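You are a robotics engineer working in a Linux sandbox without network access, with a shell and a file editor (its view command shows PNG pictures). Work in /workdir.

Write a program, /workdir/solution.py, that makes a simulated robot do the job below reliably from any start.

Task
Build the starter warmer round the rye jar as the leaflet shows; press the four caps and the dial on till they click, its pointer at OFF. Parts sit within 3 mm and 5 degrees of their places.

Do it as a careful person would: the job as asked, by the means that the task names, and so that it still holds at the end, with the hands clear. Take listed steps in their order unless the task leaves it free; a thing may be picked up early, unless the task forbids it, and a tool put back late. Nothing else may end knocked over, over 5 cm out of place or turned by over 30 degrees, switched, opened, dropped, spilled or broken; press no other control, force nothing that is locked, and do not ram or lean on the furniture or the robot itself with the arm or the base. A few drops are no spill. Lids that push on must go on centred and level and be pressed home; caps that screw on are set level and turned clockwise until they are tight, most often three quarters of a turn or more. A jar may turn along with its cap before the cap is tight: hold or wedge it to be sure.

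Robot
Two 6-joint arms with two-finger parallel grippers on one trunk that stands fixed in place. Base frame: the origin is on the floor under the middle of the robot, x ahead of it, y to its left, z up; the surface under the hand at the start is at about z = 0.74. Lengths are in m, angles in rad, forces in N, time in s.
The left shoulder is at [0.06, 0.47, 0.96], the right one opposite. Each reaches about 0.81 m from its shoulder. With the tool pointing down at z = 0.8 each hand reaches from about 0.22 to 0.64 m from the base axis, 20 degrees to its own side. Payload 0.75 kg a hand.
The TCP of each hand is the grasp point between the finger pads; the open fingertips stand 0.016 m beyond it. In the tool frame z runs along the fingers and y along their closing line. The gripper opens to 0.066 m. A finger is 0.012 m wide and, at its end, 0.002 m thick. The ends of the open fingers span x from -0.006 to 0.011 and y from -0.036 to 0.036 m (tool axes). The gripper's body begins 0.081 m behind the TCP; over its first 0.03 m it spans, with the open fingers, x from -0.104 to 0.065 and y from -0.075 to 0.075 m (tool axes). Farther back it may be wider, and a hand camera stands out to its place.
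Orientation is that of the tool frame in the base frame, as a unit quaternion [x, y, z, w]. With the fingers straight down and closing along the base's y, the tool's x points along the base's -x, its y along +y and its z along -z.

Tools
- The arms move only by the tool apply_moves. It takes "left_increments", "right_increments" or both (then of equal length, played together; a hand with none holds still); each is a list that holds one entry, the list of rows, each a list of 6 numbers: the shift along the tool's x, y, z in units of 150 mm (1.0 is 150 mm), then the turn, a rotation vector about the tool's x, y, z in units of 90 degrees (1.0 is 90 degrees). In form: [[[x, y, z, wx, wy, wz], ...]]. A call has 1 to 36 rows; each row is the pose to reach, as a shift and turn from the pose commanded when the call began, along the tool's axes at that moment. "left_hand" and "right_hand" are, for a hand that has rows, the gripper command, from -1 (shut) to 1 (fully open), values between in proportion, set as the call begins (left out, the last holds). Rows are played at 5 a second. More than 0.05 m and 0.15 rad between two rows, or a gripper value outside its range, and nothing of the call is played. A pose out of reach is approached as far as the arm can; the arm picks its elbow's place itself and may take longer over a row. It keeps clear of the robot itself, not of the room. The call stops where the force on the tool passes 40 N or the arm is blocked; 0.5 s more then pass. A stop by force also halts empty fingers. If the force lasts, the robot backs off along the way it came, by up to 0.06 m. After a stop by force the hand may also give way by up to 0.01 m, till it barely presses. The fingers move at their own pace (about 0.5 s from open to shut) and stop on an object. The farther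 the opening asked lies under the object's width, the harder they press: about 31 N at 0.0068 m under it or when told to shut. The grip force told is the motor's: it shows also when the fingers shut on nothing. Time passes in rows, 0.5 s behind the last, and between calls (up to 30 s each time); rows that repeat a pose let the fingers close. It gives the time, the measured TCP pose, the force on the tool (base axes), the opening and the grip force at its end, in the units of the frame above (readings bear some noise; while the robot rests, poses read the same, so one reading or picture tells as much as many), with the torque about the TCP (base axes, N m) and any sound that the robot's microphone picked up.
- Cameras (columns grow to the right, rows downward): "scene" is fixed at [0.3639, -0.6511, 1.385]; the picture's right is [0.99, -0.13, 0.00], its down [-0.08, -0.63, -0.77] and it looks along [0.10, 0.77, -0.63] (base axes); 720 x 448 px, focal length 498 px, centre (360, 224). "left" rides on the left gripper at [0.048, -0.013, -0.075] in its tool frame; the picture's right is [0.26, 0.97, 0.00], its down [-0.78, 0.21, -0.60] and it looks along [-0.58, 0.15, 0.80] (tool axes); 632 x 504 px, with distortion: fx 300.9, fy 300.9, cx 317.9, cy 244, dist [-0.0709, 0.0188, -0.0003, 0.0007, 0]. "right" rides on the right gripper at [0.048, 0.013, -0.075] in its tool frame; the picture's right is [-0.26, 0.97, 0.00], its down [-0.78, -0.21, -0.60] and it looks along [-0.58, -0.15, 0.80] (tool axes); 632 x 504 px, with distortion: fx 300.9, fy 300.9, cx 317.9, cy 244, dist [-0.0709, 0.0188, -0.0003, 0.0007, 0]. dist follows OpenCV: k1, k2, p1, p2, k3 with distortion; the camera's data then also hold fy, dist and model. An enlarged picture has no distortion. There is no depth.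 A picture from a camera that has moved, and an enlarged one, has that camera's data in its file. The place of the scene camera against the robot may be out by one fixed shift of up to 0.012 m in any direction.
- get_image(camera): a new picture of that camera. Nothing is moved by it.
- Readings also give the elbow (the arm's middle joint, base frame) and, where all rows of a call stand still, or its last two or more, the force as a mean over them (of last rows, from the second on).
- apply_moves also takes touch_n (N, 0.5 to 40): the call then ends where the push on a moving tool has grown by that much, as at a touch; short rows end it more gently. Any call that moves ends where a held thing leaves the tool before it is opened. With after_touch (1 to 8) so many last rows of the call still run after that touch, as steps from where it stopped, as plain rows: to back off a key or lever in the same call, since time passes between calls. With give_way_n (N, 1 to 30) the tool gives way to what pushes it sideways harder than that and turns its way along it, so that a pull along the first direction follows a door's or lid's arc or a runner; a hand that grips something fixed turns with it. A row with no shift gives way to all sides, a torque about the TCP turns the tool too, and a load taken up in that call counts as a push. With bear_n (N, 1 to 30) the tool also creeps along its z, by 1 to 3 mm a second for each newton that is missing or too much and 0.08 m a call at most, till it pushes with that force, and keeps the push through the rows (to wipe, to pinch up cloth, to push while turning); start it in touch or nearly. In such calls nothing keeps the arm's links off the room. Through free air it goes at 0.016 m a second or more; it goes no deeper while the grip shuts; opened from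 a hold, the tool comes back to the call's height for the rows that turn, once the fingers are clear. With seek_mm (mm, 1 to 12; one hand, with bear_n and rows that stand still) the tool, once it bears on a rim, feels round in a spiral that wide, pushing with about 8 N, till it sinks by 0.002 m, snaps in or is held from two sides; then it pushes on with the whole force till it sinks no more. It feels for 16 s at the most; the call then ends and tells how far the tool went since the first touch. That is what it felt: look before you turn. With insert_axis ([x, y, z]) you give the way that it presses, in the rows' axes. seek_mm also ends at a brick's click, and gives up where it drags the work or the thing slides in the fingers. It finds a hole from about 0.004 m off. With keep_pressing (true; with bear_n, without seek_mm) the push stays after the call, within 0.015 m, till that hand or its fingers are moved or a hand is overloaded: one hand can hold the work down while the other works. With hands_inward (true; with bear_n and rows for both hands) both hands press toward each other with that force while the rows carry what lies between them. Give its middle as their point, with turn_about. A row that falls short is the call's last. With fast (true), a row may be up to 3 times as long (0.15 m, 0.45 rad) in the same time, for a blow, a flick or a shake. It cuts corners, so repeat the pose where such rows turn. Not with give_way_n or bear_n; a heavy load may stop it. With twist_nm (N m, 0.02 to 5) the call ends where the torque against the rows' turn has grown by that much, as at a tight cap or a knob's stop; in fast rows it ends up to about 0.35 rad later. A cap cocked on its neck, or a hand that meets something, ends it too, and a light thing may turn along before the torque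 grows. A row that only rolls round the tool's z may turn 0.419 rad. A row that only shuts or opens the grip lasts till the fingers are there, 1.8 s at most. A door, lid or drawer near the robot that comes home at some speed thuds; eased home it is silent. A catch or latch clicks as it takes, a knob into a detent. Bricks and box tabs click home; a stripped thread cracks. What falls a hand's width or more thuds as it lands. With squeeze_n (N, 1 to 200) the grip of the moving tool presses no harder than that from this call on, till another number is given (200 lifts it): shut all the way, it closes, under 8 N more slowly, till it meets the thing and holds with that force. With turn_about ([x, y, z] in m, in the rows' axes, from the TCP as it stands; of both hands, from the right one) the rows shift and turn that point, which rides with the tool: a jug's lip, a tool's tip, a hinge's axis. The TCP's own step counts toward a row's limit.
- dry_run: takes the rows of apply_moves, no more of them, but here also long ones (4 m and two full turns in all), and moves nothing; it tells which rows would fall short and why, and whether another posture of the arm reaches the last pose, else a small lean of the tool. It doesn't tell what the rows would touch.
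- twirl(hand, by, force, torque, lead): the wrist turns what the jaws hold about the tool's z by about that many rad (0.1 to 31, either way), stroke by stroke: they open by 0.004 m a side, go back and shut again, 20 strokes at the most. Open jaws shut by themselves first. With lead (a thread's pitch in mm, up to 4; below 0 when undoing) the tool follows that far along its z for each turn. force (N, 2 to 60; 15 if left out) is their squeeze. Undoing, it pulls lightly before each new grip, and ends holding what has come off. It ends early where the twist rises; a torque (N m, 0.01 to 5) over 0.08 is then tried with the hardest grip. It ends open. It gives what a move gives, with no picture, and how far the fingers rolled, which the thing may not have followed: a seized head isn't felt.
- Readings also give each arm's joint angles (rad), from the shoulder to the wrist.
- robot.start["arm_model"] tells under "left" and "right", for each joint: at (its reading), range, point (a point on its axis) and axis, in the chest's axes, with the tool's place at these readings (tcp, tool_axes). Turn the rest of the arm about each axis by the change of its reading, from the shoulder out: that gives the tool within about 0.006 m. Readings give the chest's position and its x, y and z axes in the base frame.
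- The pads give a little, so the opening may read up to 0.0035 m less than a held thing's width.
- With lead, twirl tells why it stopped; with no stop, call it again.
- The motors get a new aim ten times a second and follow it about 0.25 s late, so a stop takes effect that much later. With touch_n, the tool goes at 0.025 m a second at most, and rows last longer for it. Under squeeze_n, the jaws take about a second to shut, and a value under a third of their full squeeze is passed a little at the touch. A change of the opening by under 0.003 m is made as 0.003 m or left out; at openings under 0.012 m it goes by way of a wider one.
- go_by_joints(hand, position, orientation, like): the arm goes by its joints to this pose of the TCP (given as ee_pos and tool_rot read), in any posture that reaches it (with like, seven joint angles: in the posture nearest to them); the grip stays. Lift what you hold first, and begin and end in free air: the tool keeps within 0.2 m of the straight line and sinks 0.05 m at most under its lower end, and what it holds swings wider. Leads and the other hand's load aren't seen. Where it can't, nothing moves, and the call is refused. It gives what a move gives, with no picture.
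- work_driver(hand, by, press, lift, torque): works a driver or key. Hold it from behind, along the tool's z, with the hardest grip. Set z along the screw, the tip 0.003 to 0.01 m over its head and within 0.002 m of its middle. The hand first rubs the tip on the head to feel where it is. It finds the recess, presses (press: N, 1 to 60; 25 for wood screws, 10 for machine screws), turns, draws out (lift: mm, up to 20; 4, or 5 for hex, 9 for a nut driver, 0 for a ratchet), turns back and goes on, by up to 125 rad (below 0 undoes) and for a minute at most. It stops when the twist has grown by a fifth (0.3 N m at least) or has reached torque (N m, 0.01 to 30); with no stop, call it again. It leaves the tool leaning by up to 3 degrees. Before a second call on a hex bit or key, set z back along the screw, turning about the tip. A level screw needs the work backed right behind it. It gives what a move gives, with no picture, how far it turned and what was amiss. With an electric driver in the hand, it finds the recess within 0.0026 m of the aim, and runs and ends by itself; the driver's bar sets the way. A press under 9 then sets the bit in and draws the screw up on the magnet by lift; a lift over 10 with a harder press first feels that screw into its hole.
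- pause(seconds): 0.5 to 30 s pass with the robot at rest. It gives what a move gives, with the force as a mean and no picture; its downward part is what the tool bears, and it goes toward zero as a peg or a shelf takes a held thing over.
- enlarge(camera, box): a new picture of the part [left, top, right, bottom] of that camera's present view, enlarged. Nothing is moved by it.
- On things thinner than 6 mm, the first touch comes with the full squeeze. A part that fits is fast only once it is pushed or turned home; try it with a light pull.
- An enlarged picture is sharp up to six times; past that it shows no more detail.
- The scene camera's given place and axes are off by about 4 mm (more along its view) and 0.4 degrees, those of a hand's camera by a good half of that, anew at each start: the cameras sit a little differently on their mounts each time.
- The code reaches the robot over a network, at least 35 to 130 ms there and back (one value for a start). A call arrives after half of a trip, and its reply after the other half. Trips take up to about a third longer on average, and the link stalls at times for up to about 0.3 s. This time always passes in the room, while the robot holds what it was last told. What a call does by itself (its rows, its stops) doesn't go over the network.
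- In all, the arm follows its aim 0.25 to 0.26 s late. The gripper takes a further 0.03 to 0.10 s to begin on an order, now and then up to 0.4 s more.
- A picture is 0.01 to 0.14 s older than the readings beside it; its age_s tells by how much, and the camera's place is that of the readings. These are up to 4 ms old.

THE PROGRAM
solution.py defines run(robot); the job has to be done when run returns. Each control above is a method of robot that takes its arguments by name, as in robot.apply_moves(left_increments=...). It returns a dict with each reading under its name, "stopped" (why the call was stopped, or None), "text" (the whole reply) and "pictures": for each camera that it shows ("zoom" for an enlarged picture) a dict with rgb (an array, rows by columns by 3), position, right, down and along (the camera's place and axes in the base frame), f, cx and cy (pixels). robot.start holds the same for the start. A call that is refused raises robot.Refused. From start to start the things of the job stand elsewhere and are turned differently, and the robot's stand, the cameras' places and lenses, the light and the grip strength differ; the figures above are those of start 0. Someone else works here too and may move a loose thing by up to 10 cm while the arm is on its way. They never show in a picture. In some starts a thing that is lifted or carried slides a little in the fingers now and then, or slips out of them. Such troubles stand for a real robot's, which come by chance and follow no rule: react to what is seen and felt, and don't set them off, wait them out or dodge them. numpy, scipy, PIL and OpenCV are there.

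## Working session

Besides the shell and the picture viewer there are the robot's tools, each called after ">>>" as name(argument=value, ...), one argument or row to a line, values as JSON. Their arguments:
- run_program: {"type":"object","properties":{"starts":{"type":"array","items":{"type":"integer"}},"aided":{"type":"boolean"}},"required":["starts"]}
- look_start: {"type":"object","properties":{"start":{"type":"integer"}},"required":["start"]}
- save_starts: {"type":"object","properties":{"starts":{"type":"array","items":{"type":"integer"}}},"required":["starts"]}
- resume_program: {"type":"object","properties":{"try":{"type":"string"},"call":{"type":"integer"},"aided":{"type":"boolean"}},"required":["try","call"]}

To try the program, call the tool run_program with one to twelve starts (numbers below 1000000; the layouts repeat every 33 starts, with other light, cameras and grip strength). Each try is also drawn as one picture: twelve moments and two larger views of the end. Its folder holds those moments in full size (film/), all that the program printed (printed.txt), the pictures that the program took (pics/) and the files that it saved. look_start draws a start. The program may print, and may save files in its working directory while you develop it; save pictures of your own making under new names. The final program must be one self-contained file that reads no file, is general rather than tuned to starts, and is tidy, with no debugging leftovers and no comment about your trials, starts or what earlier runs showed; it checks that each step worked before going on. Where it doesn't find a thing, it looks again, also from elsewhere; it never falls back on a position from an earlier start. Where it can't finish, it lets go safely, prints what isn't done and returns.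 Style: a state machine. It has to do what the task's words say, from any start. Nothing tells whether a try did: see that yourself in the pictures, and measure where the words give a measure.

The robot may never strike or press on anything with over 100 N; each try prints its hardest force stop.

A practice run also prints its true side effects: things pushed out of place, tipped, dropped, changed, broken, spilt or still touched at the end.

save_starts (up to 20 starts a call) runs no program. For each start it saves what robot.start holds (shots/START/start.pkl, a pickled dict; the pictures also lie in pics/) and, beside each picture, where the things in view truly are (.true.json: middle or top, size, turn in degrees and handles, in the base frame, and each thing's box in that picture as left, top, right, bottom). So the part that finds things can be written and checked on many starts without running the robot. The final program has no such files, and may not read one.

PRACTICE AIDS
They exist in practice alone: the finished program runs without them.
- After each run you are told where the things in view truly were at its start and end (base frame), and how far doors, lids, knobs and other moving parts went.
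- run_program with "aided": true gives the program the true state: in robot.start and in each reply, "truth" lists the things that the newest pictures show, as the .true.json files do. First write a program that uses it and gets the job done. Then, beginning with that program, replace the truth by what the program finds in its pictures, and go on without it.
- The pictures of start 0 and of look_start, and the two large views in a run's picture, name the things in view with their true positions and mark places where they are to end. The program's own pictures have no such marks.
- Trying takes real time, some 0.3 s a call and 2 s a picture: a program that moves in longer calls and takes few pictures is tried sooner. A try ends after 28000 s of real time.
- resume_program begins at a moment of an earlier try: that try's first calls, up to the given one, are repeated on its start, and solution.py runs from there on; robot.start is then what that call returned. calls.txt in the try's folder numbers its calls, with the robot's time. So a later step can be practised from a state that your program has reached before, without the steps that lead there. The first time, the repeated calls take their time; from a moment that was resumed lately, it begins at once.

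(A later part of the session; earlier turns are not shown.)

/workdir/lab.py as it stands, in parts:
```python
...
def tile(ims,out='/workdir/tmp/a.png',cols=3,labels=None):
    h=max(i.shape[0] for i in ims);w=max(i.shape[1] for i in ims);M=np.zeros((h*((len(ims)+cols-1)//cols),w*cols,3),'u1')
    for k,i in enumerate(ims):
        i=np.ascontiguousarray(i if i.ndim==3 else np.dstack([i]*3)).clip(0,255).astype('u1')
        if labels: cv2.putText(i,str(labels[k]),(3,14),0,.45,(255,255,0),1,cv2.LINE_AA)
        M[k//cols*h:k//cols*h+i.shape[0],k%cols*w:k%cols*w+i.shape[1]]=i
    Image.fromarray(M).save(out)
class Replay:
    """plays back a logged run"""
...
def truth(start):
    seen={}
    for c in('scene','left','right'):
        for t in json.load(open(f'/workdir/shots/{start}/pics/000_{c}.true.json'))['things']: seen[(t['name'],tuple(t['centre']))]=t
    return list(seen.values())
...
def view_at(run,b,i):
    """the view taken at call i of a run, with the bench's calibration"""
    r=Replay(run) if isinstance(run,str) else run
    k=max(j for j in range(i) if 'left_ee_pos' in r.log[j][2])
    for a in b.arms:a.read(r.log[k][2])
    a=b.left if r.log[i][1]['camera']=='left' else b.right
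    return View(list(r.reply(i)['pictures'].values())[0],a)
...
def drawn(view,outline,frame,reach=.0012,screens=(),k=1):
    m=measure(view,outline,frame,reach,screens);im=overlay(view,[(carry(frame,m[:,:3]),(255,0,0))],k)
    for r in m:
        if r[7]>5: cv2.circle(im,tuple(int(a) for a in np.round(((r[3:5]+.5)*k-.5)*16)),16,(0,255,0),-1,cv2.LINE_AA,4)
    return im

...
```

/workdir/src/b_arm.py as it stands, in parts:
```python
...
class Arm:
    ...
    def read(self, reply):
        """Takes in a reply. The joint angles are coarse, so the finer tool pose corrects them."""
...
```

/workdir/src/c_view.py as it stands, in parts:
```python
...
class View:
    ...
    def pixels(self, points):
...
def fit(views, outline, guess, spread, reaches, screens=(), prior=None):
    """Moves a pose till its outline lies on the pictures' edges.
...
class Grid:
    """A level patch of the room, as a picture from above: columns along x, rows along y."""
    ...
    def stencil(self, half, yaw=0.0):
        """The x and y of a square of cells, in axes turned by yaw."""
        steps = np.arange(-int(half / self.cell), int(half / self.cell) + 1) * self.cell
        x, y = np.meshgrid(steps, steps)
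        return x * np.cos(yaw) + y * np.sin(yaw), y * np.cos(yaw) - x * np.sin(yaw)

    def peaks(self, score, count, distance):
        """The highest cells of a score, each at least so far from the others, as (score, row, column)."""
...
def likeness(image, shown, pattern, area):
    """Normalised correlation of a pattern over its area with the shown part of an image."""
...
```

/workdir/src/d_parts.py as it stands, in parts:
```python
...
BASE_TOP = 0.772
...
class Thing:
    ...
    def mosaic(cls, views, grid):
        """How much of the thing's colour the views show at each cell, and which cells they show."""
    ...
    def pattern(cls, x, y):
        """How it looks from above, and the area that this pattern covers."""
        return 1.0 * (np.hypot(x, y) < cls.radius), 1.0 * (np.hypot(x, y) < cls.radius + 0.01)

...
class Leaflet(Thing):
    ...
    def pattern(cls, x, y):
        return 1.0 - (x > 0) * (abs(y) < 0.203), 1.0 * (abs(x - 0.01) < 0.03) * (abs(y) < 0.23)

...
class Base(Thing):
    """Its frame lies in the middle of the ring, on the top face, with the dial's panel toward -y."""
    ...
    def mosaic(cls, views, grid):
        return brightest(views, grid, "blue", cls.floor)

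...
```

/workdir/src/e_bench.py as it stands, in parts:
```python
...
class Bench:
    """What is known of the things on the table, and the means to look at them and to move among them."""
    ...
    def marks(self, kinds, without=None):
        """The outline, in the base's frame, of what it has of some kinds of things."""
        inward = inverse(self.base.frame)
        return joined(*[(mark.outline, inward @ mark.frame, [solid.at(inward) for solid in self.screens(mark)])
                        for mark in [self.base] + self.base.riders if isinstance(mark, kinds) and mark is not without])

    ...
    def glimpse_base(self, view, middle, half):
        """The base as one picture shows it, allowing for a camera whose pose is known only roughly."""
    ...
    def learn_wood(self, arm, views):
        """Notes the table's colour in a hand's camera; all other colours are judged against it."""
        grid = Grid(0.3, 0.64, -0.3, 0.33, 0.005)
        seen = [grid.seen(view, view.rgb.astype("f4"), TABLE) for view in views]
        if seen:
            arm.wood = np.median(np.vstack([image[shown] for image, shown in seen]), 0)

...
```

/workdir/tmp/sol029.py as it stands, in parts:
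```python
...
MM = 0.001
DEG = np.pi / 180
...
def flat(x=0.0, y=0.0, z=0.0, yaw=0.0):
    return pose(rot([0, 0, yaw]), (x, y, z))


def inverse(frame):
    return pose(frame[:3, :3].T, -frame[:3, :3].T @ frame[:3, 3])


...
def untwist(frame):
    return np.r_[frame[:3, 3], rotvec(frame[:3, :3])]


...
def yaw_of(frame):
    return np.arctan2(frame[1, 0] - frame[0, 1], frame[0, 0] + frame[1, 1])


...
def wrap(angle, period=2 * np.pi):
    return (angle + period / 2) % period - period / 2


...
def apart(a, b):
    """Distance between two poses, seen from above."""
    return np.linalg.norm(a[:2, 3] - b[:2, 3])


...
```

View /workdir/tmp/a.png

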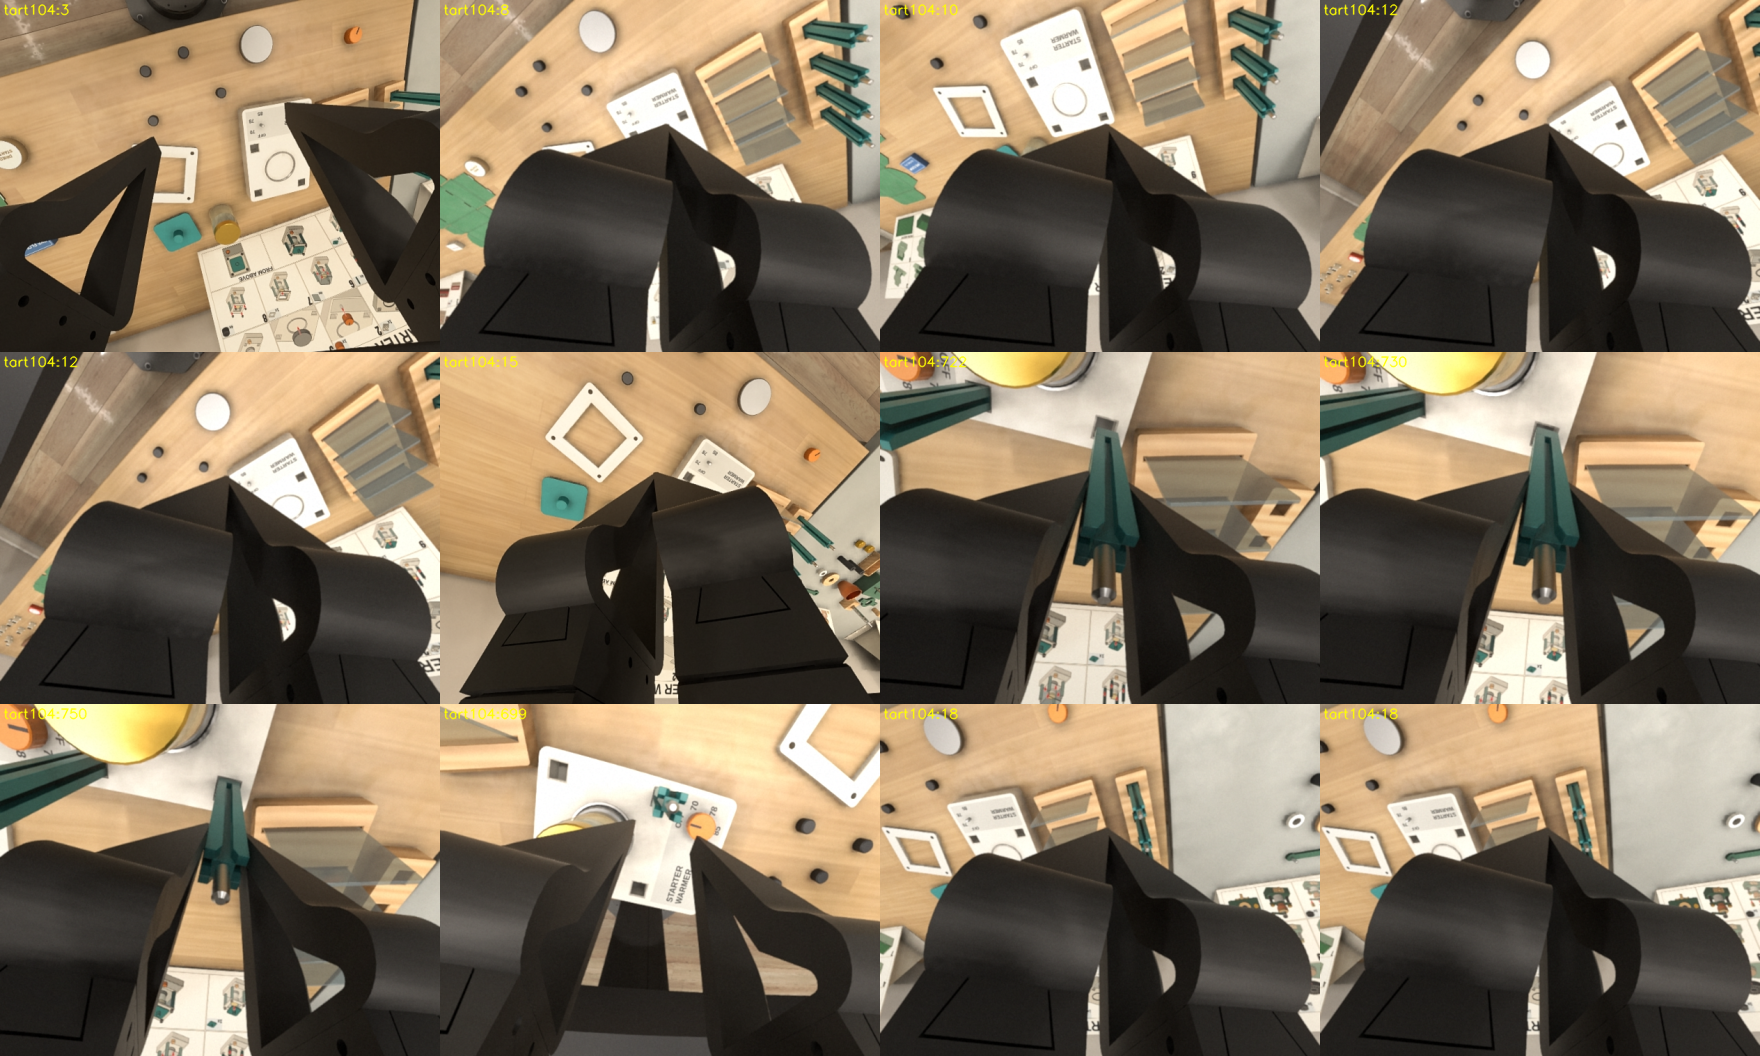

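```bash
cd /workdir && cat src/c_view.py
```

```text
# ---------------------------------------------------------------- pictures

WOOD = np.array([180.0, 151.0, 114.0])
# Ranges of the logarithms of red to green, of green, and of blue to green, all against the table's wood.
COLOURS = {"wood": ((-0.07, 0.08), (-0.5, 0.5), (-0.11, 0.11)),
           "white": ((-0.28, -0.07), (0.15, 2), (0.14, 0.42)),
           "steel": ((-0.28, -0.08), (-0.3, 0.5), (0.16, 0.42)),
           "black": ((-0.3, 0.1), (-4, -0.33), (0.05, 0.5)),
           "teal": ((-4, -0.3), (-4, 0.35), (0.02, 0.45)),
           "gold": ((-0.16, 0.22), (-0.9, 1), (-4, -0.28)),
           "orange": ((0.2, 4), (-1.2, 0.5), (-4, 0.05))}
# How far from an outline its edges are sought, pass by pass.
COARSE = np.array([8, 5, 3, 2, 1.2, 1]) * MM
FINE = np.array([3, 2, 1.2, 1, 1]) * MM
SCATTER = np.random.default_rng(0).normal(0, 1.4, (12000, 6))  # the twists tried on a pose, in units of its spread


class View:
    """A picture with the pose of its camera. Its features are per-pixel measures of colour."""

    def __init__(self, picture, arm=None):
        self.rgb = np.asarray(picture["rgb"])
        self.size = np.array(self.rgb.shape[1::-1])
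        self.focal, self.centre = picture["f"], np.array([picture["cx"], picture["cy"]])
        self.distortion = picture.get("dist")
        axes = np.stack([picture["right"], picture["down"], picture["along"]], 1)
        self.told = pose(rot(rotvec(axes)), picture["position"])
        self.arm, self.features = arm, {}
        if arm:
            self.joints, self.opening = arm.joints, arm.opening
        self.place()

    def place(self):
        """Sets the camera's pose by what is now known of its arm."""
        self.frame, self.fingers = self.told, []
        if self.arm:
            self.tool = self.arm.tool_at(self.joints)
            self.frame = self.tool @ self.arm.mount
            self.fingers = [Solid(finger(sign, self.opening)).at(self.tool) for sign in (-1, 1)]
        self.eye = self.frame[:3, 3]

    def pixels(self, points):
        seen = (points - self.eye) @ self.frame[:3, :3]
        depth = np.maximum(seen[..., 2], 1e-3)
        x, y = seen[..., 0] / depth, seen[..., 1] / depth
        if self.distortion is not None:
            k1, k2, p1, p2, k3 = self.distortion
            r2 = np.minimum(x * x + y * y, 4)
            gain = 1 + r2 * (k1 + r2 * (k2 + r2 * k3))
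            x, y = x * gain + 2 * p1 * x * y + p2 * (r2 + 2 * x * x), y * gain + p1 * (r2 + 2 * y * y) + 2 * p2 * x * y
        return np.stack([x, y], -1) * self.focal + self.centre

    def shows(self, points, screens=(), margin=0.002):
        """Which points lie in the picture and behind neither a finger nor one of the screens."""
        pixels = self.pixels(points)
        shown = ((pixels > 3) & (pixels < self.size - 4)).all(-1)
        for solid in self.fingers:
            shown &= ~solid.hides(self.eye, points, margin)
        for solid in screens:
            shown &= ~solid.hides(self.eye, points, 0.001)
        return shown

    def shade(self, solids, margin):
        """The part of the picture that some solids cover, widened by so many pixels."""
        image = np.zeros(self.rgb.shape[:2], "u1")
        for solid in solids:
            ahead = solid.corners[(solid.corners - self.eye) @ self.frame[:3, 2] > 0.02]
            if len(ahead):
                cv2.fillConvexPoly(image, cv2.convexHull(self.pixels(ahead).astype("i4")), 1)
        return cv2.dilate(image, np.ones((2 * margin + 1, 2 * margin + 1), "u1"))

    def feature(self, name):
        if name not in self.features:
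            if len(self.features) > 2:
                self.features.clear()
            wood = self.arm.wood if self.arm else WOOD
            self.features[name] = colour_feature(self.rgb * (WOOD / wood).astype("f4"), name)
        return self.features[name]

    def mask(self, colour):
        """Where the picture shows one of the colours, from 0 to 1."""
        logs = np.log(cv2.GaussianBlur(self.rgb.astype("f4"), (0, 0), 0.8) + 3) - np.log(self.arm.wood + 3).astype("f4")
        logs[..., ::2] -= logs[..., 1:2]
        low, high = np.array(COLOURS[colour], "f4").T
        return np.clip(np.minimum(logs - low, high - logs).min(-1) / 0.04 + 0.5, 0, 1)


def colour_feature(rgb, name):
    red, green, blue = cv2.split(rgb)
    if name == "teal":
        return 150 * np.log((green + 25) / (red + 25))
    if name == "gold":
        return 150 * np.log((green + 25) / (blue + 25))
    if name == "glass":
        return 100 * np.log(cv2.merge([(blue + 25) ** 2 / (red + 25) ** 2, green + 25]))
    return {"red": red, "blue": blue}[name]


def sample(image, pixels):
    pixels = np.clip(pixels, -1e4, 1e4).astype("f4")
    return cv2.remap(image, pixels[..., 0], pixels[..., 1], cv2.INTER_LINEAR, borderMode=cv2.BORDER_REPLICATE)


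def nearest_edges(image, pixels, normals, sign, reach):
    """Offset along each normal to the best edge of a sign within its reach, and that edge's strength."""
    steps = np.arange(-np.ceil(reach.max()) - 2, np.ceil(reach.max()) + 2.01, 0.5)
    across = pixels[:, None] + steps[None, :, None] * normals[:, None]
    along = (normals[:, ::-1] * [-1, 1])[:, None]
    profile = sum(sample(image, across + k * along) for k in (-1.5, -0.5, 0.5, 1.5)) / 4
    slope = (profile[:, 4:] - profile[:, :-4] + profile[:, 3:-1] - profile[:, 1:-3]) / 3
    slope = slope * sign if sign else np.linalg.norm(slope, axis=-1)
    inner, steps = slope[:, 1:-1], steps[3:-3]
    share = steps / reach[:, None]
    merit = np.where((inner >= slope[:, :-2]) & (inner > slope[:, 2:]) & (abs(share) < 1.2), inner, 0) * np.exp(-0.5 * share ** 2)
    best, rows = merit.argmax(1), np.arange(len(pixels))
    before, peak, after = (slope[rows, best + k] for k in range(3))
    finer = np.clip(0.5 * (before - after) / np.minimum(before - 2 * peak + after, -1e-6), -1, 1)
    return steps[best] + 0.5 * finer, np.where(merit.max(1) > 0, peak, 0)


def halfway(rgb, pixels, normals):
    """Offset along each normal to where the colour has changed by half; ratios of colours put an edge off that."""
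    steps = np.linspace(-2.5, 2.5, 11)
    across = pixels[:, None] + steps[None, :, None] * normals[:, None]
    along = (normals[:, ::-1] * [-1, 1])[:, None]
    profile = sum(sample(rgb, across + k * along).astype(float) for k in (-1.5, -0.5, 0.5, 1.5))
    change = profile[:, -1:] - profile[:, :1]
    share = np.clip(((profile - profile[:, :1]) * change).sum(-1) / ((change ** 2).sum(-1) + 1), 0, 1)
    return 2.75 - 0.5 * share.sum(1)


# An outline is a list of (feature, sign, rows of point and tangent). With sign 1 the feature is
# higher on the tangent's left as the camera sees it, with -1 lower; with 0 it just differs.

def joined(*pieces):
    """One outline from triples of an outline, the pose at which it stands and the solids that may hide it."""
    def outline(eye):
        for piece, frame, screens in pieces:
            for name, sign, rows in piece(carry(inverse(frame), eye)):
                rows = np.c_[carry(frame, rows[:, :3]), rows[:, 3:] @ frame[:3, :3].T]
                for solid in screens:
                    rows = rows[~solid.hides(eye, rows[:, :3], 0.001)]
                yield name, sign, rows
    return outline


def above(outline, height):
    return lambda eye: [(name, sign, rows[rows[:, 2] >= height]) for name, sign, rows in outline(eye)]


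@dataclass
class Fit:
    frame: np.ndarray
    support: float  # the share of the outline in view that was found in the pictures
    count: int  # how many outline points were found
    sought: int  # and how many were in view
    information: np.ndarray


def traced(view, outline, frame, screens):
    """Yields feature, sign, points, pixels, normals and pixels a metre for each piece of an outline that a view shows."""
    for name, sign, rows in outline(carry(inverse(frame), view.eye)):
        rows = rows[view.shows(carry(frame, rows[:, :3]), screens)]
        if len(rows):
            points = carry(frame, rows[:, :3])
            pixels = view.pixels(points)
            tangents = unit(view.pixels(points + 1e-4 * rows[:, 3:] @ frame[:3, :3].T) - pixels)
            yield name, sign, rows[:, :3], pixels, tangents[:, ::-1] * [1, -1], view.focal / np.linalg.norm(points - view.eye, axis=1)


def drift(view, frame, points):
    """How the pixels of some points of a frame move with each of its six twists."""
    seen = carry(frame, points)
    shifts = np.stack([(view.pixels(seen + 1e-5 * axis) - view.pixels(seen)) / 1e-5 for axis in frame[:3, :3].T], -1)
    return np.concatenate([shifts, np.cross(points[:, None], shifts)], -1)


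def measure(view, outline, frame, reach, screens):
    """Looks for an outline's edges near where a pose puts them.

    Returns rows of the point, the edge's pixel, its normal, its strength and the reach in pixels.
    """
    found = [np.zeros((0, 9))]
    for name, sign, points, pixels, normals, scales in traced(view, outline, frame, screens):
        reaches = np.clip(reach * scales, 1.5, 40)
        offsets, strengths = nearest_edges(view.feature(name), pixels, normals, sign, reaches)
        pixels = pixels + offsets[:, None] * normals
        if name in ("teal", "gold"):
            pixels = pixels + halfway(view.rgb, pixels, normals)[:, None] * normals
        found.append(np.c_[points, pixels, normals, strengths, reaches])
    return np.vstack(found)


def fit(views, outline, guess, spread, reaches, screens=(), prior=None):
    """Moves a pose till its outline lies on the pictures' edges.

    spread is how far the pose may lie from the prior (by default the guess), along and about its own
    axes; reaches are the search distances of the passes, in metres.
    """
    frame, prior = guess, guess if prior is None else prior
    stiffness = np.diag(1 / np.square(spread))
    for reach in reaches:
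        marks = [(view, measure(view, outline, frame, reach, screens)) for view in views]
        for _ in range(4):
            information, pull, count, total = np.zeros((6, 6)), np.zeros(6), 0, 0
            for view, rows in marks:
                total += len(rows)
                rows = rows[rows[:, 7] > 1.5]
                normals, pixels = rows[:, 5:7], rows[:, 8]
                miss = ((view.pixels(carry(frame, rows[:, :3])) - rows[:, 3:5]) * normals).sum(1)
                slope = np.einsum("ni,nij->nj", normals, drift(view, frame, rows[:, :3]))
                weight = 1 / (1 + (miss / (0.3 * pixels)) ** 2) ** 2 / (0.7 + 0.15 * pixels) ** 2
                information += slope.T @ (slope * weight[:, None])
                pull += slope.T @ (weight * miss)
                count += int(((abs(miss) < 0.4 * pixels) & (rows[:, 7] > 5)).sum())
            pull += stiffness @ untwist(inverse(prior) @ frame)
            frame = frame @ twist(-np.linalg.solve(information + stiffness, pull))
    return Fit(frame, count / max(total, 1), count, total, information)


def promising(view, outline, guess, spread, screens):
    """Yields some well distinct twists of a pose, out of very many, that put its outline on the picture's edges."""
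    twists, votes, offsets = SCATTER * spread, -0.15 * (SCATTER ** 2).sum(1), []
    for name, sign, points, pixels, normals, scales in traced(view, outline, guess, screens):
        blur = max(0.0004 * scales.mean(), 0.8)
        image, across = cv2.GaussianBlur(view.feature(name), (0, 0), blur), 1.5 * blur * normals[:, None]
        moves = twists @ drift(view, guess, points).transpose(0, 2, 1)
        step = sample(image, pixels[:, None] + moves + across) - sample(image, pixels[:, None] + moves - across)
        votes += np.clip((step * sign if sign else np.linalg.norm(step, axis=-1)) / 15, 0, 1).sum(0)
        offsets.append((moves @ (normals / scales[:, None])[..., None])[::3, :, 0])
    for _ in range(5 * bool(offsets)):
        best = votes.argmax()
        yield twists[best]
        votes[np.mean(np.square(np.vstack(offsets).T - np.vstack(offsets)[:, best]), 1) < MM ** 2] = -np.inf


def search(view, outline, guess, spread, screens=(), lift=0.0):
    """Fits an outline from a guess and, unless nearly all of it is found there, from other promising poses.

    These lie round the guess and, with a lift, round a pose that much higher too. To be taken, one has to fit clearly better.
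    """
    def merit(found):
        return found.count * found.support - np.square(untwist(inverse(guess) @ found.frame) / spread).sum()

    first = best = fit([view], outline, guess, spread, FINE, screens)
    for centre in [guess] + [raised(guess, lift)] * bool(lift):
        for start in promising(view, outline, centre, spread, screens):
            if best.support > 0.9:
                return best
            found = fit([view], outline, centre @ twist(start), spread, FINE[1:], screens, prior=guess)
            if found.support > 0.5 and found.count > 1.1 * first.count + 2 and merit(found) > max(merit(best), 1.2 * merit(first) + 3):
                best = found
    return best


class Grid:
    """A level patch of the room, as a picture from above: columns along x, rows along y."""

    def __init__(self, x0, x1, y0, y1, cell):
        self.xs, self.ys, self.cell = np.arange(x0, x1, cell), np.arange(y0, y1, cell), cell

    def points(self, z):
        x, y = np.meshgrid(self.xs, self.ys)
        return np.stack([x, y, np.full_like(x, z)], -1)

    def seen(self, view, image, z):
        """What a view's image shows at each cell at height z, and where it shows anything."""
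        points = self.points(z)
        shown = view.shows(points[::3, ::3], margin=0.004).repeat(3, 0).repeat(3, 1)
        return sample(image, view.pixels(points)), shown[:len(self.ys), :len(self.xs)]

    def cells(self, points):
        return np.round((points[..., :2] - (self.xs[0], self.ys[0])) / self.cell).astype(int)

    def covered(self, solid):
        """The cells that lie under a solid."""
        mask = np.zeros((len(self.ys), len(self.xs)), "u1")
        return cv2.fillConvexPoly(mask, cv2.convexHull(self.cells(solid.corners).astype("i4")), 1) > 0

    def stencil(self, half, yaw=0.0):
        """The x and y of a square of cells, in axes turned by yaw."""
        steps = np.arange(-int(half / self.cell), int(half / self.cell) + 1) * self.cell
        x, y = np.meshgrid(steps, steps)
        return x * np.cos(yaw) + y * np.sin(yaw), y * np.cos(yaw) - x * np.sin(yaw)

    def peaks(self, score, count, distance):
        """The highest cells of a score, each at least so far from the others, as (score, row, column)."""
        score, found = score.copy(), []
        for _ in range(count):
            row, column = np.unravel_index(score.argmax(), score.shape)
            found.append((score[row, column], row, column))
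            cv2.circle(score, (int(column), int(row)), int(distance / self.cell), -1e9, -1)
        return found


def spread_over(image, stencil):
    return cv2.filter2D(image.astype("f4"), -1, stencil.astype("f4"), borderType=cv2.BORDER_CONSTANT)


def likeness(image, shown, pattern, area):
    """Normalised correlation of a pattern over its area with the shown part of an image."""
    shown = shown.astype("f4")
    image = (image - image.mean()) / (image.std() + 1e-6) * shown
    cells = spread_over(shown, area) + 1e-3
    sum_image, sum_pattern = spread_over(image, area), spread_over(shown, pattern * area)
    both = spread_over(image, pattern * area) - sum_image * sum_pattern / cells
    own = spread_over(image * image, area) - sum_image ** 2 / cells
    other = spread_over(shown, pattern ** 2 * area) - sum_pattern ** 2 / cells
    return np.where(cells > 0.6 * area.sum(), both / np.sqrt(np.maximum(own * other, 1)), 0)
```

```bash
cd /workdir && sed -n 1,215p src/d_parts.py; sed -n 60,140p lab.py | grep -n "def " 
```

```text
# ---------------------------------------------------------------- the things on the table

BASE_TOP = 0.772
RACK_TOP = 0.766
RACK_FLOOR = 0.746
CORNERS = 0.05 * np.array([(1, 1), (-1, 1), (-1, -1), (1, -1)])
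QUARTER = np.pi / 2


class Thing:
    """Something on the table. Its frame lies in the middle of its foot, unless its kind says otherwise."""
    period = 0.0  # the turn after which it looks the same; 0 for a round thing
    floor = TABLE  # the height of its frame where it waits
    levels = (0.0,)  # the heights in its frame at which its pattern is seen
    least = 0.75  # the likeness to its pattern that a find must have
    hint, sure = 0.22, 0.55  # the share of its outline that has to be found from afar, and from close by
    grips = ((0.0, 0.0, np.arange(0, 360, 15) * DEG),)  # where it may be held, and which ways the hand may face
    lowest = 0.0025  # how far down the fingertips go on it
    spare = 0.016  # how much wider than its width the fingers open
    tilts = (-40, 45)  # how far, in degrees, the hand that holds it may tilt
    lift = 0.012  # how far it goes straight up from where it waits
    stray = (0.004, 0.004, 0.003, 0.004, 0.004, 0.2)  # how far it may shift and turn from its seat, in its own axes
    leeway = 0.0035  # how far from there it may show and yet count as in its seat
    sturdy = True  # whether it stays put in the fingers while it is felt into its seat
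    clicks = False  # whether it has to be pressed on till it clicks
    racked = False  # whether it waits upright in a rack
    crown, stance = -1.0, None  # the height above which it shows well among others, and how far it may lean in its rack
    flush = False  # whether its edges lie flush with the fingers that hold it
    play = (0.003, 0.0015, 0.003, 0.015, 0.03, 0.03)  # how far it may shift and turn between the fingers, in the tool's axes

    def __init__(self, frame):
        self.frame = self.home = frame
        self.riders = []  # the things that stand in it or on it

    def move(self, frame):
        """Notes a new pose, for its riders too."""
        for rider in self.riders:
            rider.frame = frame @ inverse(self.frame) @ rider.frame
        self.frame = frame

    def bodies(self):
        return [solid.at(self.frame) for solid in self.solids]

    @classmethod
    def gripped(cls, frame):
        """Its pose once the fingers have shut on it: they straighten what leans in a slot."""
        return level(frame) if cls.racked else frame

    @classmethod
    def opening(cls):
        return min(cls.width + cls.spare, WIDEST)

    @classmethod
    @lru_cache(maxsize=None)
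    def skin(cls):
        return np.vstack([solid.skin() for solid in cls.solids])

    @classmethod
    def pinch(cls, hold):
        """The middle of where the finger pads meet it, in the tool frame."""
        return PAD[carry(hold, PAD)[:, 2] < cls.height].mean(0)

    @classmethod
    @lru_cache(maxsize=None)
    def holds(cls, degrees):
        """The poses, in its own frame, at which a hand with this tilt can hold it with the gripper's body clear."""
        tilt, body, holds = degrees * DEG, hand_balls(WIDEST)[hand_balls(WIDEST)[:, 3] > 0], []
        for x, y, facings in cls.grips:
            for facing in facings:
                hold = pointing_down((0, 0, 0), facing, tilt)
                hold[2, 3] = cls.lowest - carry(hold, PAD)[:, 2].min()
                hold[:2, 3] = (x, y) - carry(hold, cls.pinch(hold))[:2]
                if all((solid.gap(carry(hold, body[:, :3])) > body[:, 3]).all() for solid in cls.solids):
                    holds.append(hold)
        return holds

    @classmethod
    def yaws(cls):
        return np.arange(0, cls.period, 5 * DEG) if cls.period else np.zeros(1)

    @classmethod
    def mosaic(cls, views, grid):
        """How much of the thing's colour the views show at each cell, and which cells they show."""
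        total, count = 0, 0
        for view in views:
            mask = view.mask(cls.colour)
            images, shown = zip(*[grid.seen(view, mask, cls.floor + level) for level in cls.levels])
            total, count = total + np.min(images, 0) * np.all(shown, 0), count + np.all(shown, 0)
        return total / np.maximum(count, 1), count > 0

    @classmethod
    def pattern(cls, x, y):
        """How it looks from above, and the area that this pattern covers."""
        return 1.0 * (np.hypot(x, y) < cls.radius), 1.0 * (np.hypot(x, y) < cls.radius + 0.01)

    @classmethod
    def turned(cls, frame, views):
        """Settles the turn of a find whose pattern does not tell it."""
        return frame


class Leaflet(Thing):
    """Its frame lies in the middle of its front edge."""
    name, colour, radius, period = "leaflet", "wood", 0.21, 2 * np.pi
    least = 0.5
    solids = [Solid([(x, y, z) for x, z in ((0, 0), (0.15, 0.28), (0.3, 0)) for y in (-0.215, 0.215)])]

    @classmethod
    def yaws(cls):
        return np.arange(-30, 31, 2) * DEG

    @classmethod
    def pattern(cls, x, y):
        return 1.0 - (x > 0) * (abs(y) < 0.203), 1.0 * (abs(x - 0.01) < 0.03) * (abs(y) < 0.23)

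    @staticmethod
    def outline(eye):
        return [("blue", 1, segment((0, 0.19, 0), (0, -0.19, 0), 60))]


class Base(Thing):
    """Its frame lies in the middle of the ring, on the top face, with the dial's panel toward -y."""
    name, radius, period, floor = "base", 0.145, 2 * np.pi, BASE_TOP
    solids = [block(-0.068, 0.068, -0.125, 0.068, TABLE - BASE_TOP, 0)]
    least, sure = 0.4, 0.7
    # It is held by the outer wall of a socket.
    grips = ([(0.063 * np.sign(x), y, (QUARTER, -QUARTER)) for x, y in CORNERS]
             + [(x, 0.063, (0, np.pi)) for x in (-0.05, 0.05)])
    width, spare, lowest, height, tilts = 0.01, 0.011, -0.006, 0.0, (-20, 35)

    @classmethod
    def mosaic(cls, views, grid):
        return brightest(views, grid, "blue", cls.floor)

    @classmethod
    def pattern(cls, x, y):
        socket = (abs(abs(x) - 0.05) < 0.0095) & (abs(abs(y) - 0.05) < 0.0095)
        panel = (abs(x) < 0.062) & (abs(y + 0.093) < 0.027)
        beyond = np.maximum(abs(x) - 0.068, abs(y + 0.0285) - 0.0965)
        return (beyond < 0) * (1 - 0.9 * socket - 0.25 * panel), 1.0 * (beyond < 0.015)

    @staticmethod
    def outline(eye):
        return [("blue", 1, rectangle(-0.068, 0.068, -0.125, 0.068, 0, 0.01, 0.005)),
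                ("blue", -1, rectangle(-0.0618, 0.0618, -0.12, -0.0663, 0, 0.003, 0.006)),
                ("blue", -1, np.vstack([square(0.0095, 0, 0.002, 0.004, x, y) for x, y in CORNERS]))]


class Rack(Thing):
    """A wooden block with a row of slots along its y."""
    period, least, sure = np.pi, 0.35, 0.4

    @classmethod
    def mosaic(cls, views, grid):
        return brightest(views, grid, "red", RACK_TOP, most=1.35 * WOOD[0])

    @classmethod
    def pattern(cls, x, y):
        slot = (abs(x) < cls.slot[0]) & (abs(y[..., None] - cls.slots).min(-1) < cls.slot[1] + 0.001)
        beyond = np.maximum(abs(x) - cls.half[0], abs(y) - cls.half[1])
        return (beyond < 0) * (1 - 1.2 * slot), 1.0 * (beyond < 0.008)

    @classmethod
    def outline(cls, eye):
        (x, y), (wide, long), z = cls.half, cls.slot, RACK_TOP - TABLE
        return [("red", 1, rectangle(-x, x, -y, y, z, 0.004, 0.005)),
                ("red", -1, np.vstack([rectangle(-wide, wide, at - long, at + long, z, 0.001, wide / 6) for at in cls.slots]))]


class PaneRack(Rack):
    name, radius, easy_reach = "pane rack", 0.106, 0.578
    half, slot, slots = (0.0545, 0.0895), (0.047, 0.003), 0.045 * (np.arange(4) - 1.5)
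    solids = [slab(0.055, 0.09, 0, RACK_TOP - TABLE)]


class PostRack(Rack):
    name, radius, easy_reach = "post rack", 0.103, 0.6
    half, slot, slots = (0.0247, 0.0997), (0.0101, 0.0101), 0.05 * (np.arange(4) - 1.5)
    solids = [slab(0.025, 0.1, 0, RACK_TOP - TABLE)]


class Dial(Thing):
    """Its pointer lies along x."""
    name, colour, radius, height = "dial", "orange", 0.013, 0.017
    levels = (0.004, 0.016)
    least, hint, width, lowest, clicks = 0.6, 0.1, 0.026, 0.004, True
    solids = [drum(radius, 0, height)]
    shape = Shape(lathe((radius, 0), (radius, 0.0152), (radius - MM, 0.0162)))
    pointer = Shape(block(0.002, 0.0125, -0.00095, 0.00095, 0.0162, height).corners)

    @classmethod
    def rim(cls, eye):
        return [("teal", -1, cls.shape.silhouette(eye))]

    @classmethod
    def outline(cls, eye):
        pointer = cls.pointer.silhouette(eye, 0.0007)
        return cls.rim(eye) + [("red", -1, pointer[abs(pointer[:, 3]) > 0.5])]

    @classmethod
    def turned(cls, frame, views):
        rings = carry(frame, [arc(radius, cls.height, 90)[:, :3] for radius in (0.005, 0.007, 0.009, 0.0105)])
        light = sum(np.where(view.shows(rings), sample(view.feature("red"), view.pixels(rings)), 255) for view in views)
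        return frame @ flat(yaw=(light.sum(0).argmin() + 0.5) * 4 * DEG)


class Plate(Thing):
    name, colour, radius, height = "heat plate", "steel", 0.029, 0.012
    levels = (height,)
    least, width, lowest, leeway = 0.8, 0.058, 0.004, 0.0022
    solids = [drum(radius, 0, height)]

    @classmethod
5:def views_of(r,b):
16:def rectify(v,F,half,size=440,step=5,gamma=1,label=''):
23:def upright(v,c):
27:    def __init__(s,*a): Exception.__init__(s,*a)
29:    def note(s,*a): print('  ',*[np.round(x,1) if isinstance(x,(np.ndarray,np.floating)) else x for x in a])
30:def load_ck(path,robot=None):
32:        def persistent_load(_,p): return (robot or Quiet()) if p[0]=='robot' else toppled(globals()[p[1]],p[2]) if p[0]=='tipped' else _Lost if p[1]=='Lost' else globals()[p[1]]
36:def view_at(run,b,i):
43:def shots(run,lo,hi):
45:def drawn(view,outline,frame,reach=.0012,screens=(),k=1):
52:def prep(v):
55:def sights(kind): return pickle.load(open('/workdir/tmp/sights_%s.pkl'%kind,'rb'))
57:def load_search(d):
63:def all_searches(pat=''):
```

```bash
cd /workdir && sed -n 85,108p lab.py; cat > tmp/k3.py <<'E'
exec(open('/workdir/lab.py').read())
r=Replay('036_start104');b=Bench(r)
out=[]
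for i in (3,6):
    v=view_at(r,b,i);b.learn_wood(v.arm,[v]);print(i,v.arm.name,v.arm.wood)
T=[t for t in truth(5) if t['name']=='warmer base'][0];print(T)
F=flat(*T['centre'][:2],BASE_TOP,T['turn_deg']*DEG if 'turn_deg' in T else T['turn']*DEG)@flat(0,0.0285,0)
for i,(x,y) in zip((8,10,12),((0.46, 0.08), (0.56, 0.1), (0.38, 0.02))):
    v=view_at(r,b,i)
    f=fit([v],Base.outline,F,[0.03]*3+[0.1]*3,np.array([10, 7, 4, 2.5, 1.5, 1]) * MM)
    print(i,f.support,f.count,f.sought,untwist(inverse(F)@f.frame)*1e3,b.glimpse_base(v,(x,y),0.3))
    im=drawn(v,Base.outline,f.frame,k=3);u=(v.pixels(f.frame[:3,3])*3).astype(int);u=np.clip(u,270,None);out.append(im[u[1]-270:u[1]+270,u[0]-270:u[0]+270])
tile(out,cols=3)
E
python3 tmp/k3.py
```

```text
class _Lost(Lost):
    def __init__(s,*a): Exception.__init__(s,*a)
class Quiet:
    def note(s,*a): print('  ',*[np.round(x,1) if isinstance(x,(np.ndarray,np.floating)) else x for x in a])
def load_ck(path,robot=None):
    class U(pickle.Unpickler):
        def persistent_load(_,p): return (robot or Quiet()) if p[0]=='robot' else toppled(globals()[p[1]],p[2]) if p[0]=='tipped' else _Lost if p[1]=='Lost' else globals()[p[1]]
    state=U(open('/workdir/runs/'+path+'.pkl','rb')).load()[0]
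    for a in state[0].bench.arms: a.__dict__.setdefault('mishaps', []); a.__dict__.setdefault('first_hold', a.hold)
    return state
def view_at(run,b,i):
    """the view taken at call i of a run, with the bench's calibration"""
    r=Replay(run) if isinstance(run,str) else run
    k=max(j for j in range(i) if 'left_ee_pos' in r.log[j][2])
    for a in b.arms:a.read(r.log[k][2])
    a=b.left if r.log[i][1]['camera']=='left' else b.right
    return View(list(r.reply(i)['pictures'].values())[0],a)
def shots(run,lo,hi):
    r=Replay(run);return [(i,r.log[i][0][0],r.files[i].split('/')[-1][:3]) for i in range(lo,min(hi,len(r.log))) if i in r.files]
def drawn(view,outline,frame,reach=.0012,screens=(),k=1):
    m=measure(view,outline,frame,reach,screens);im=overlay(view,[(carry(frame,m[:,:3]),(255,0,0))],k)
    for r in m:
        if r[7]>5: cv2.circle(im,tuple(int(a) for a in np.round(((r[3:5]+.5)*k-.5)*16)),16,(0,255,0),-1,cv2.LINE_AA,4)
    return im
3 right [202.25  161.72  114.797]
6 left [233.633 193.378 145.902]
{'name': 'warmer base', 'centre': [0.553, 0.032, 0.762], 'size': [0.136, 0.193, 0.044], 'yaw': -95.0, 'tilt': 0, 'foot_top_z': [0.74, 0.784], 'box': [416, 209, 476, 314]}Traceback (most recent call last):
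  File "/workdir/tmp/k3.py", line 7, in <module>
    F=flat(*T['centre'][:2],BASE_TOP,T['turn_deg']*DEG if 'turn_deg' in T else T['turn']*DEG)@flat(0,0.0285,0)
                                                                               ~^^^^^^^^
KeyError: 'turn'
```

View /workdir/tmp/a.png

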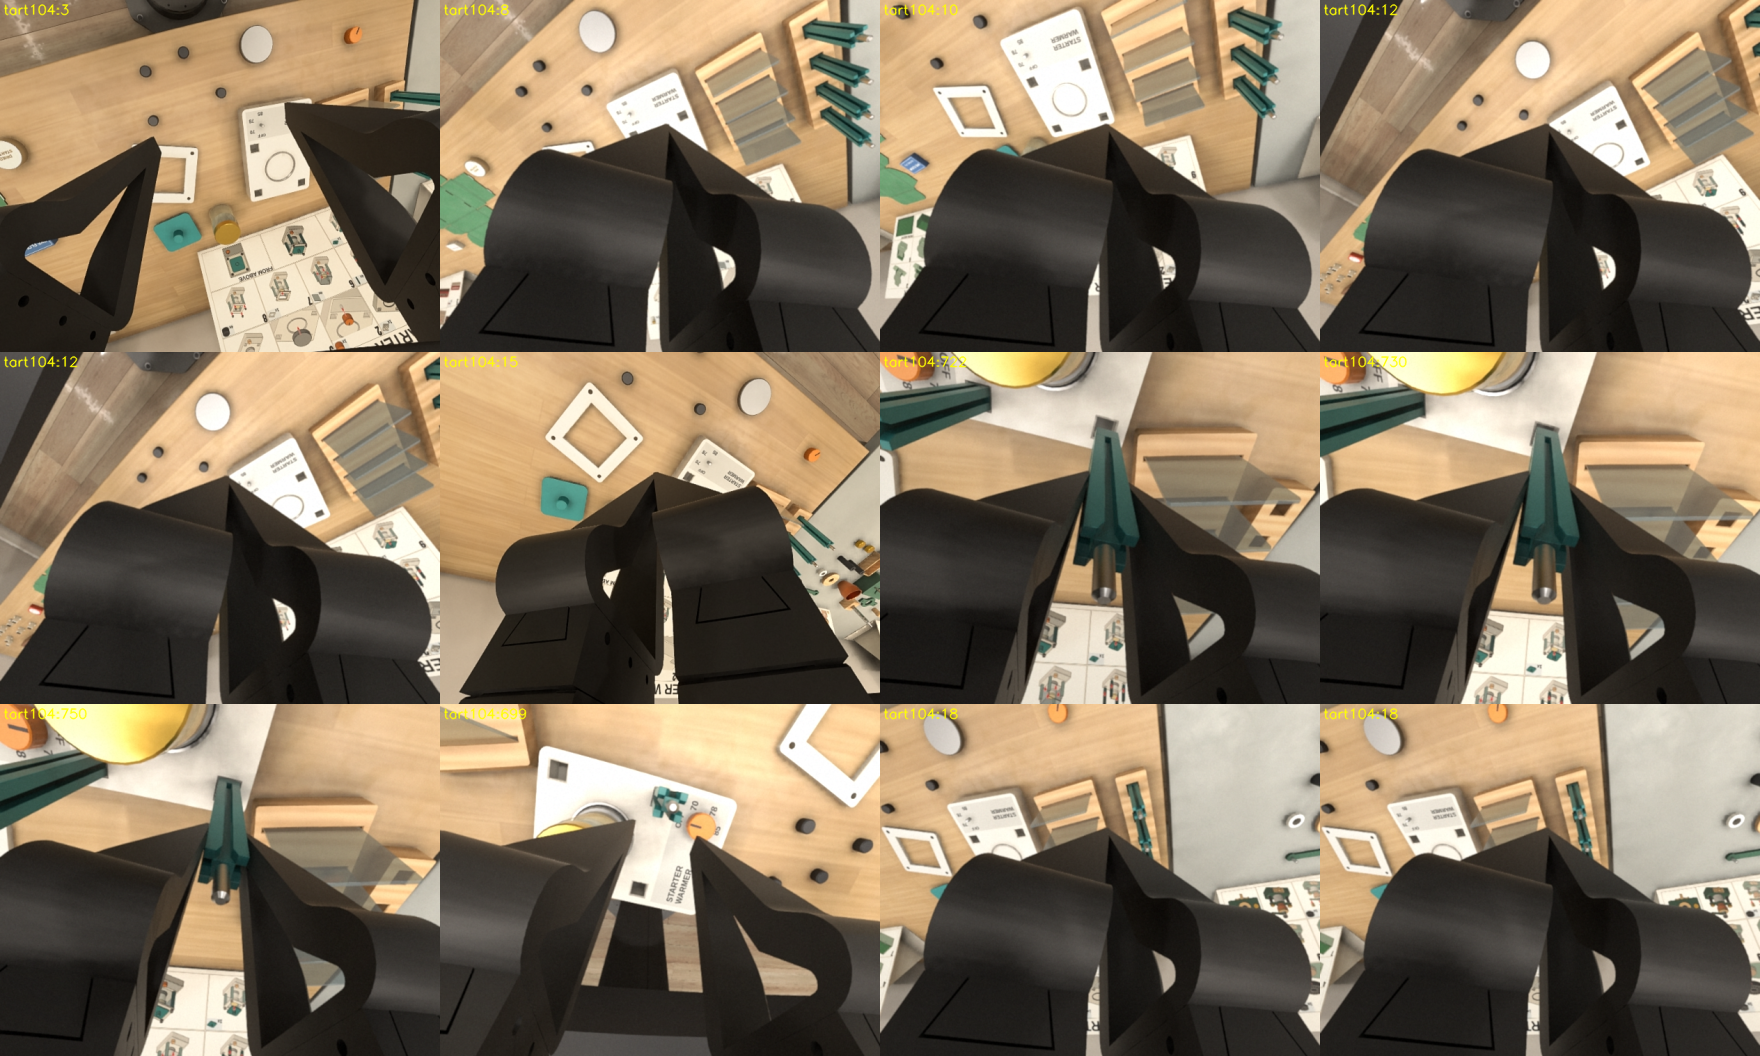

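```bash
cd /workdir && sed -i "s/T\['turn_deg'\]\*DEG if 'turn_deg' in T else T\['turn'\]\*DEG/T['yaw']*DEG/" tmp/k3.py && python3 tmp/k3.py
```

```text
3 right [202.25  161.72  114.797]
6 left [233.633 193.378 145.902]
{'name': 'warmer base', 'centre': [0.553, 0.032, 0.762], 'size': [0.136, 0.193, 0.044], 'yaw': -95.0, 'tilt': 0, 'foot_top_z': [0.74, 0.784], 'box': [416, 209, 476, 314]}
8 0.3655913978494624 34 93 [-4.002  2.702 19.246  7.386 96.065 -6.298] None
10 0.390625 75 192 [   3.603    2.592   -6.685  -33.618 -113.634   -9.731] None
12 0.37735849056603776 40 106 [ -2.723   0.453  15.489  12.684  40.297 -10.909] None
```

View /workdir/tmp/a.png

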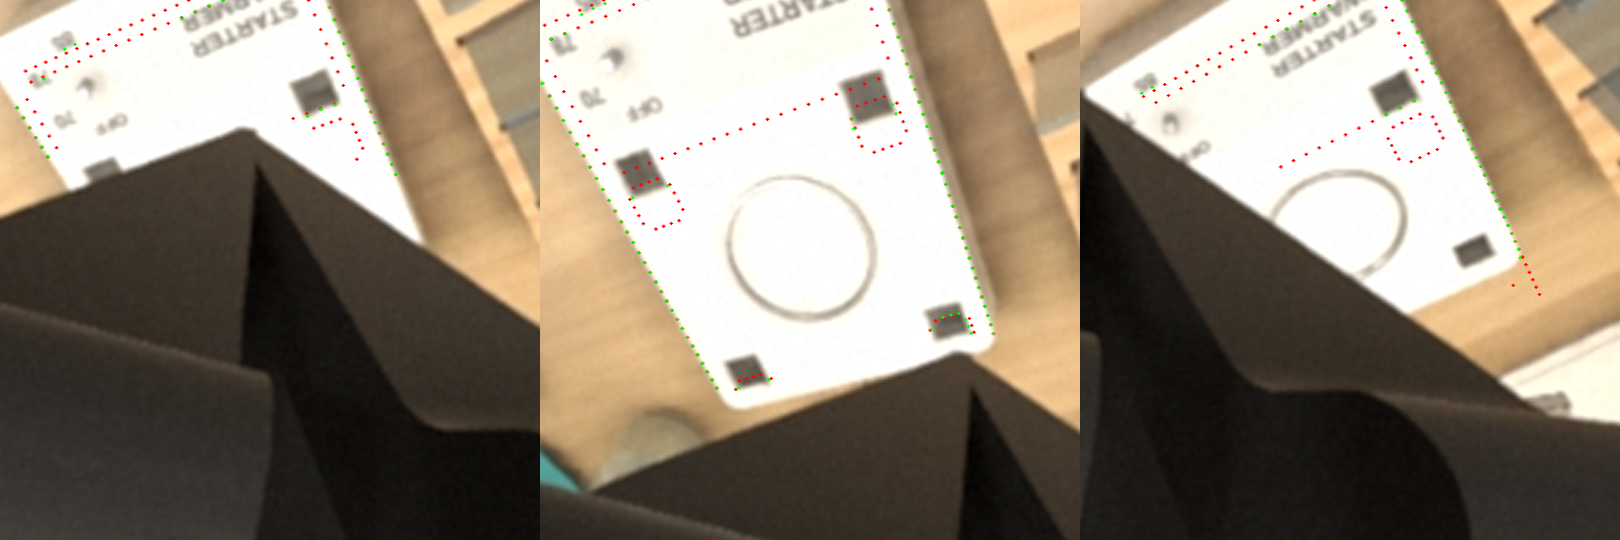

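```bash
cd /workdir && cat > tmp/k4.py <<'E'
exec(open('/workdir/lab.py').read())
import types
def fits_of(self, view, middle, half):
    grid = Grid(middle[0] - half, middle[0] + half, middle[1] - half, middle[1] + half, 0.004)
    image, shown = Base.mosaic([view], grid)
    yaws = Base.yaws()
    scores = np.array([likeness(image, shown, *Base.pattern(*grid.stencil(0.165, yaw))) for yaw in yaws])
    guesses = [self.base.frame]
    for sector in np.split(np.arange(len(yaws)), 6):
        for score, row, column in grid.peaks(scores[sector].max(0), 2, 0.05):
            if score > 0.6 * scores.max():
                guesses.append(flat(grid.xs[column], grid.ys[row], BASE_TOP, yaws[sector[scores[sector, row, column].argmax()]]))
    outline, reaches = self.marks((Base, Frame)), np.array([10, 7, 4, 2.5, 1.5, 1]) * MM
    return [fit([view], outline, guess, [0.03] * 3 + [0.1] * 3, reaches) for guess in guesses]
for d in sorted(_g.glob('/workdir/runs/03[1256]_*/log.pkl')):
    run=d.split('/')[-2];n=int(run.split('start')[1])%33
    r=Replay(run)
    if r.log[0][2]['time_s']>1: continue
    b=Bench(r);pics=sorted(r.files)
    for i in pics[:2]:
        v=view_at(r,b,i);b.learn_wood(v.arm,[v])
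    T=[t for t in truth(n) if t['name']=='warmer base'][0]
    F=flat(*T['centre'][:2],BASE_TOP,T['yaw']*DEG)@flat(0,0.0285,0)
    s=''
    for i,xy in zip(pics[2:8],((0.46, 0.08), (0.56, 0.1), (0.38, 0.02),(0.5,-.1),(.48,.25),(.4,-.2))):
        if r.log[i][0]!='get_image': break
        v=view_at(r,b,i);fs=fits_of(b,v,xy,.3)
        ok=[apart(f.frame,F)<.06 and abs(wrap(yaw_of(f.frame)-yaw_of(F)))<.2 for f in fs]
        g=max([f for f,o in zip(fs,ok) if o],key=lambda f:f.count*f.support,default=None);w=max([f for f,o in zip(fs,ok) if not o],key=lambda f:f.count*f.support,default=None)
        s+=' | '+' '.join('%.2f/%d'%(f.support,f.count) if f else '-' for f in(g,w))
    print(run,'%.0f'%b.left.wood[0],s,flush=True)
E
python3 tmp/k4.py
```

```text
031_start14 163  | 0.90/156 0.48/85
031_start18 165  | 0.72/138 0.64/116
031_start19 253  | 0.48/91 0.47/91 | 0.29/46 0.37/65 | 0.49/100 0.47/97 | 0.69/164 0.41/97
031_start34 152  | 0.88/161 0.49/88
031_start35 204  | 0.58/84 0.52/72 | 0.81/175 0.63/109
031_start4 162  | 0.84/178 0.62/85
031_start42 193  | 0.84/161 0.49/88
031_start5 174  | - 0.36/60 | 0.86/172 0.49/96
031_start6 171  | 0.84/168 0.48/97
031_start8 163  | 0.78/148 0.52/87
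032_start19 253  | 0.48/90 0.48/91 | 0.28/43 0.37/65 | 0.52/107 0.47/96 | 0.68/161 0.43/102
032_start36 177  | 0.87/148 0.56/78
032_start38 170  | - 0.36/59 | 0.86/172 0.51/93
032_start39 175  | 0.85/170 0.49/97
032_start40 170  | 0.84/163 0.57/82
032_start41 171  | 0.80/149 0.55/92
032_start43 179  | 0.75/131 0.46/102
032_start44 182  | 0.78/155 0.49/96
032_start45 173  | 0.84/148 0.51/82
032_start46 198  | 0.68/106 0.48/64
032_start47 183  | 0.89/159 0.49/88
032_start48 173  | 0.83/170 0.48/99
035_start66 173  | 0.83/140 0.52/75
035_start67 166  | 0.86/157 0.49/89
035_start68 152  | 0.52/78 0.40/67 | 0.82/191 0.62/111
035_start69 176  | 0.86/146 0.55/75
035_start70 153  | 0.78/163 0.37/69
035_start71 156  | - 0.35/58 | 0.89/172 0.49/92
035_start72 162  | 0.83/164 0.49/96
035_start73 192  | 0.82/159 0.48/93
035_start74 146  | 0.78/146 0.51/86
035_start75 222  | 0.83/160 0.50/88
035_start76 180  | 0.72/125 0.43/92
035_start85 187  | 0.81/152 0.64/90
036_start103 123  | 0.82/170 0.43/70
036_start104 234  | - 0.34/57 | 0.53/109 0.50/96 | - 0.27/42 | - 0.19/45 | - 0.34/64 | - 0.25/43
036_start105 172  | 0.88/176 0.63/87
036_start108 158  | 0.84/161 0.51/87
036_start112 203  | 0.25/40 0.41/62 | 0.85/171 0.65/88
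036_start78 176  | 0.87/152 0.52/79
036_start80 137  | 0.90/156 0.48/86
036_start81 208  | 0.84/174 0.48/100
036_start82 188  | 0.83/160 0.51/89
036_start83 165  | 0.37/59 0.50/73 | 0.82/172 0.62/111
036_start84 199  | 0.72/137 0.59/110
036_start99 178  | 0.83/142 0.51/77
```

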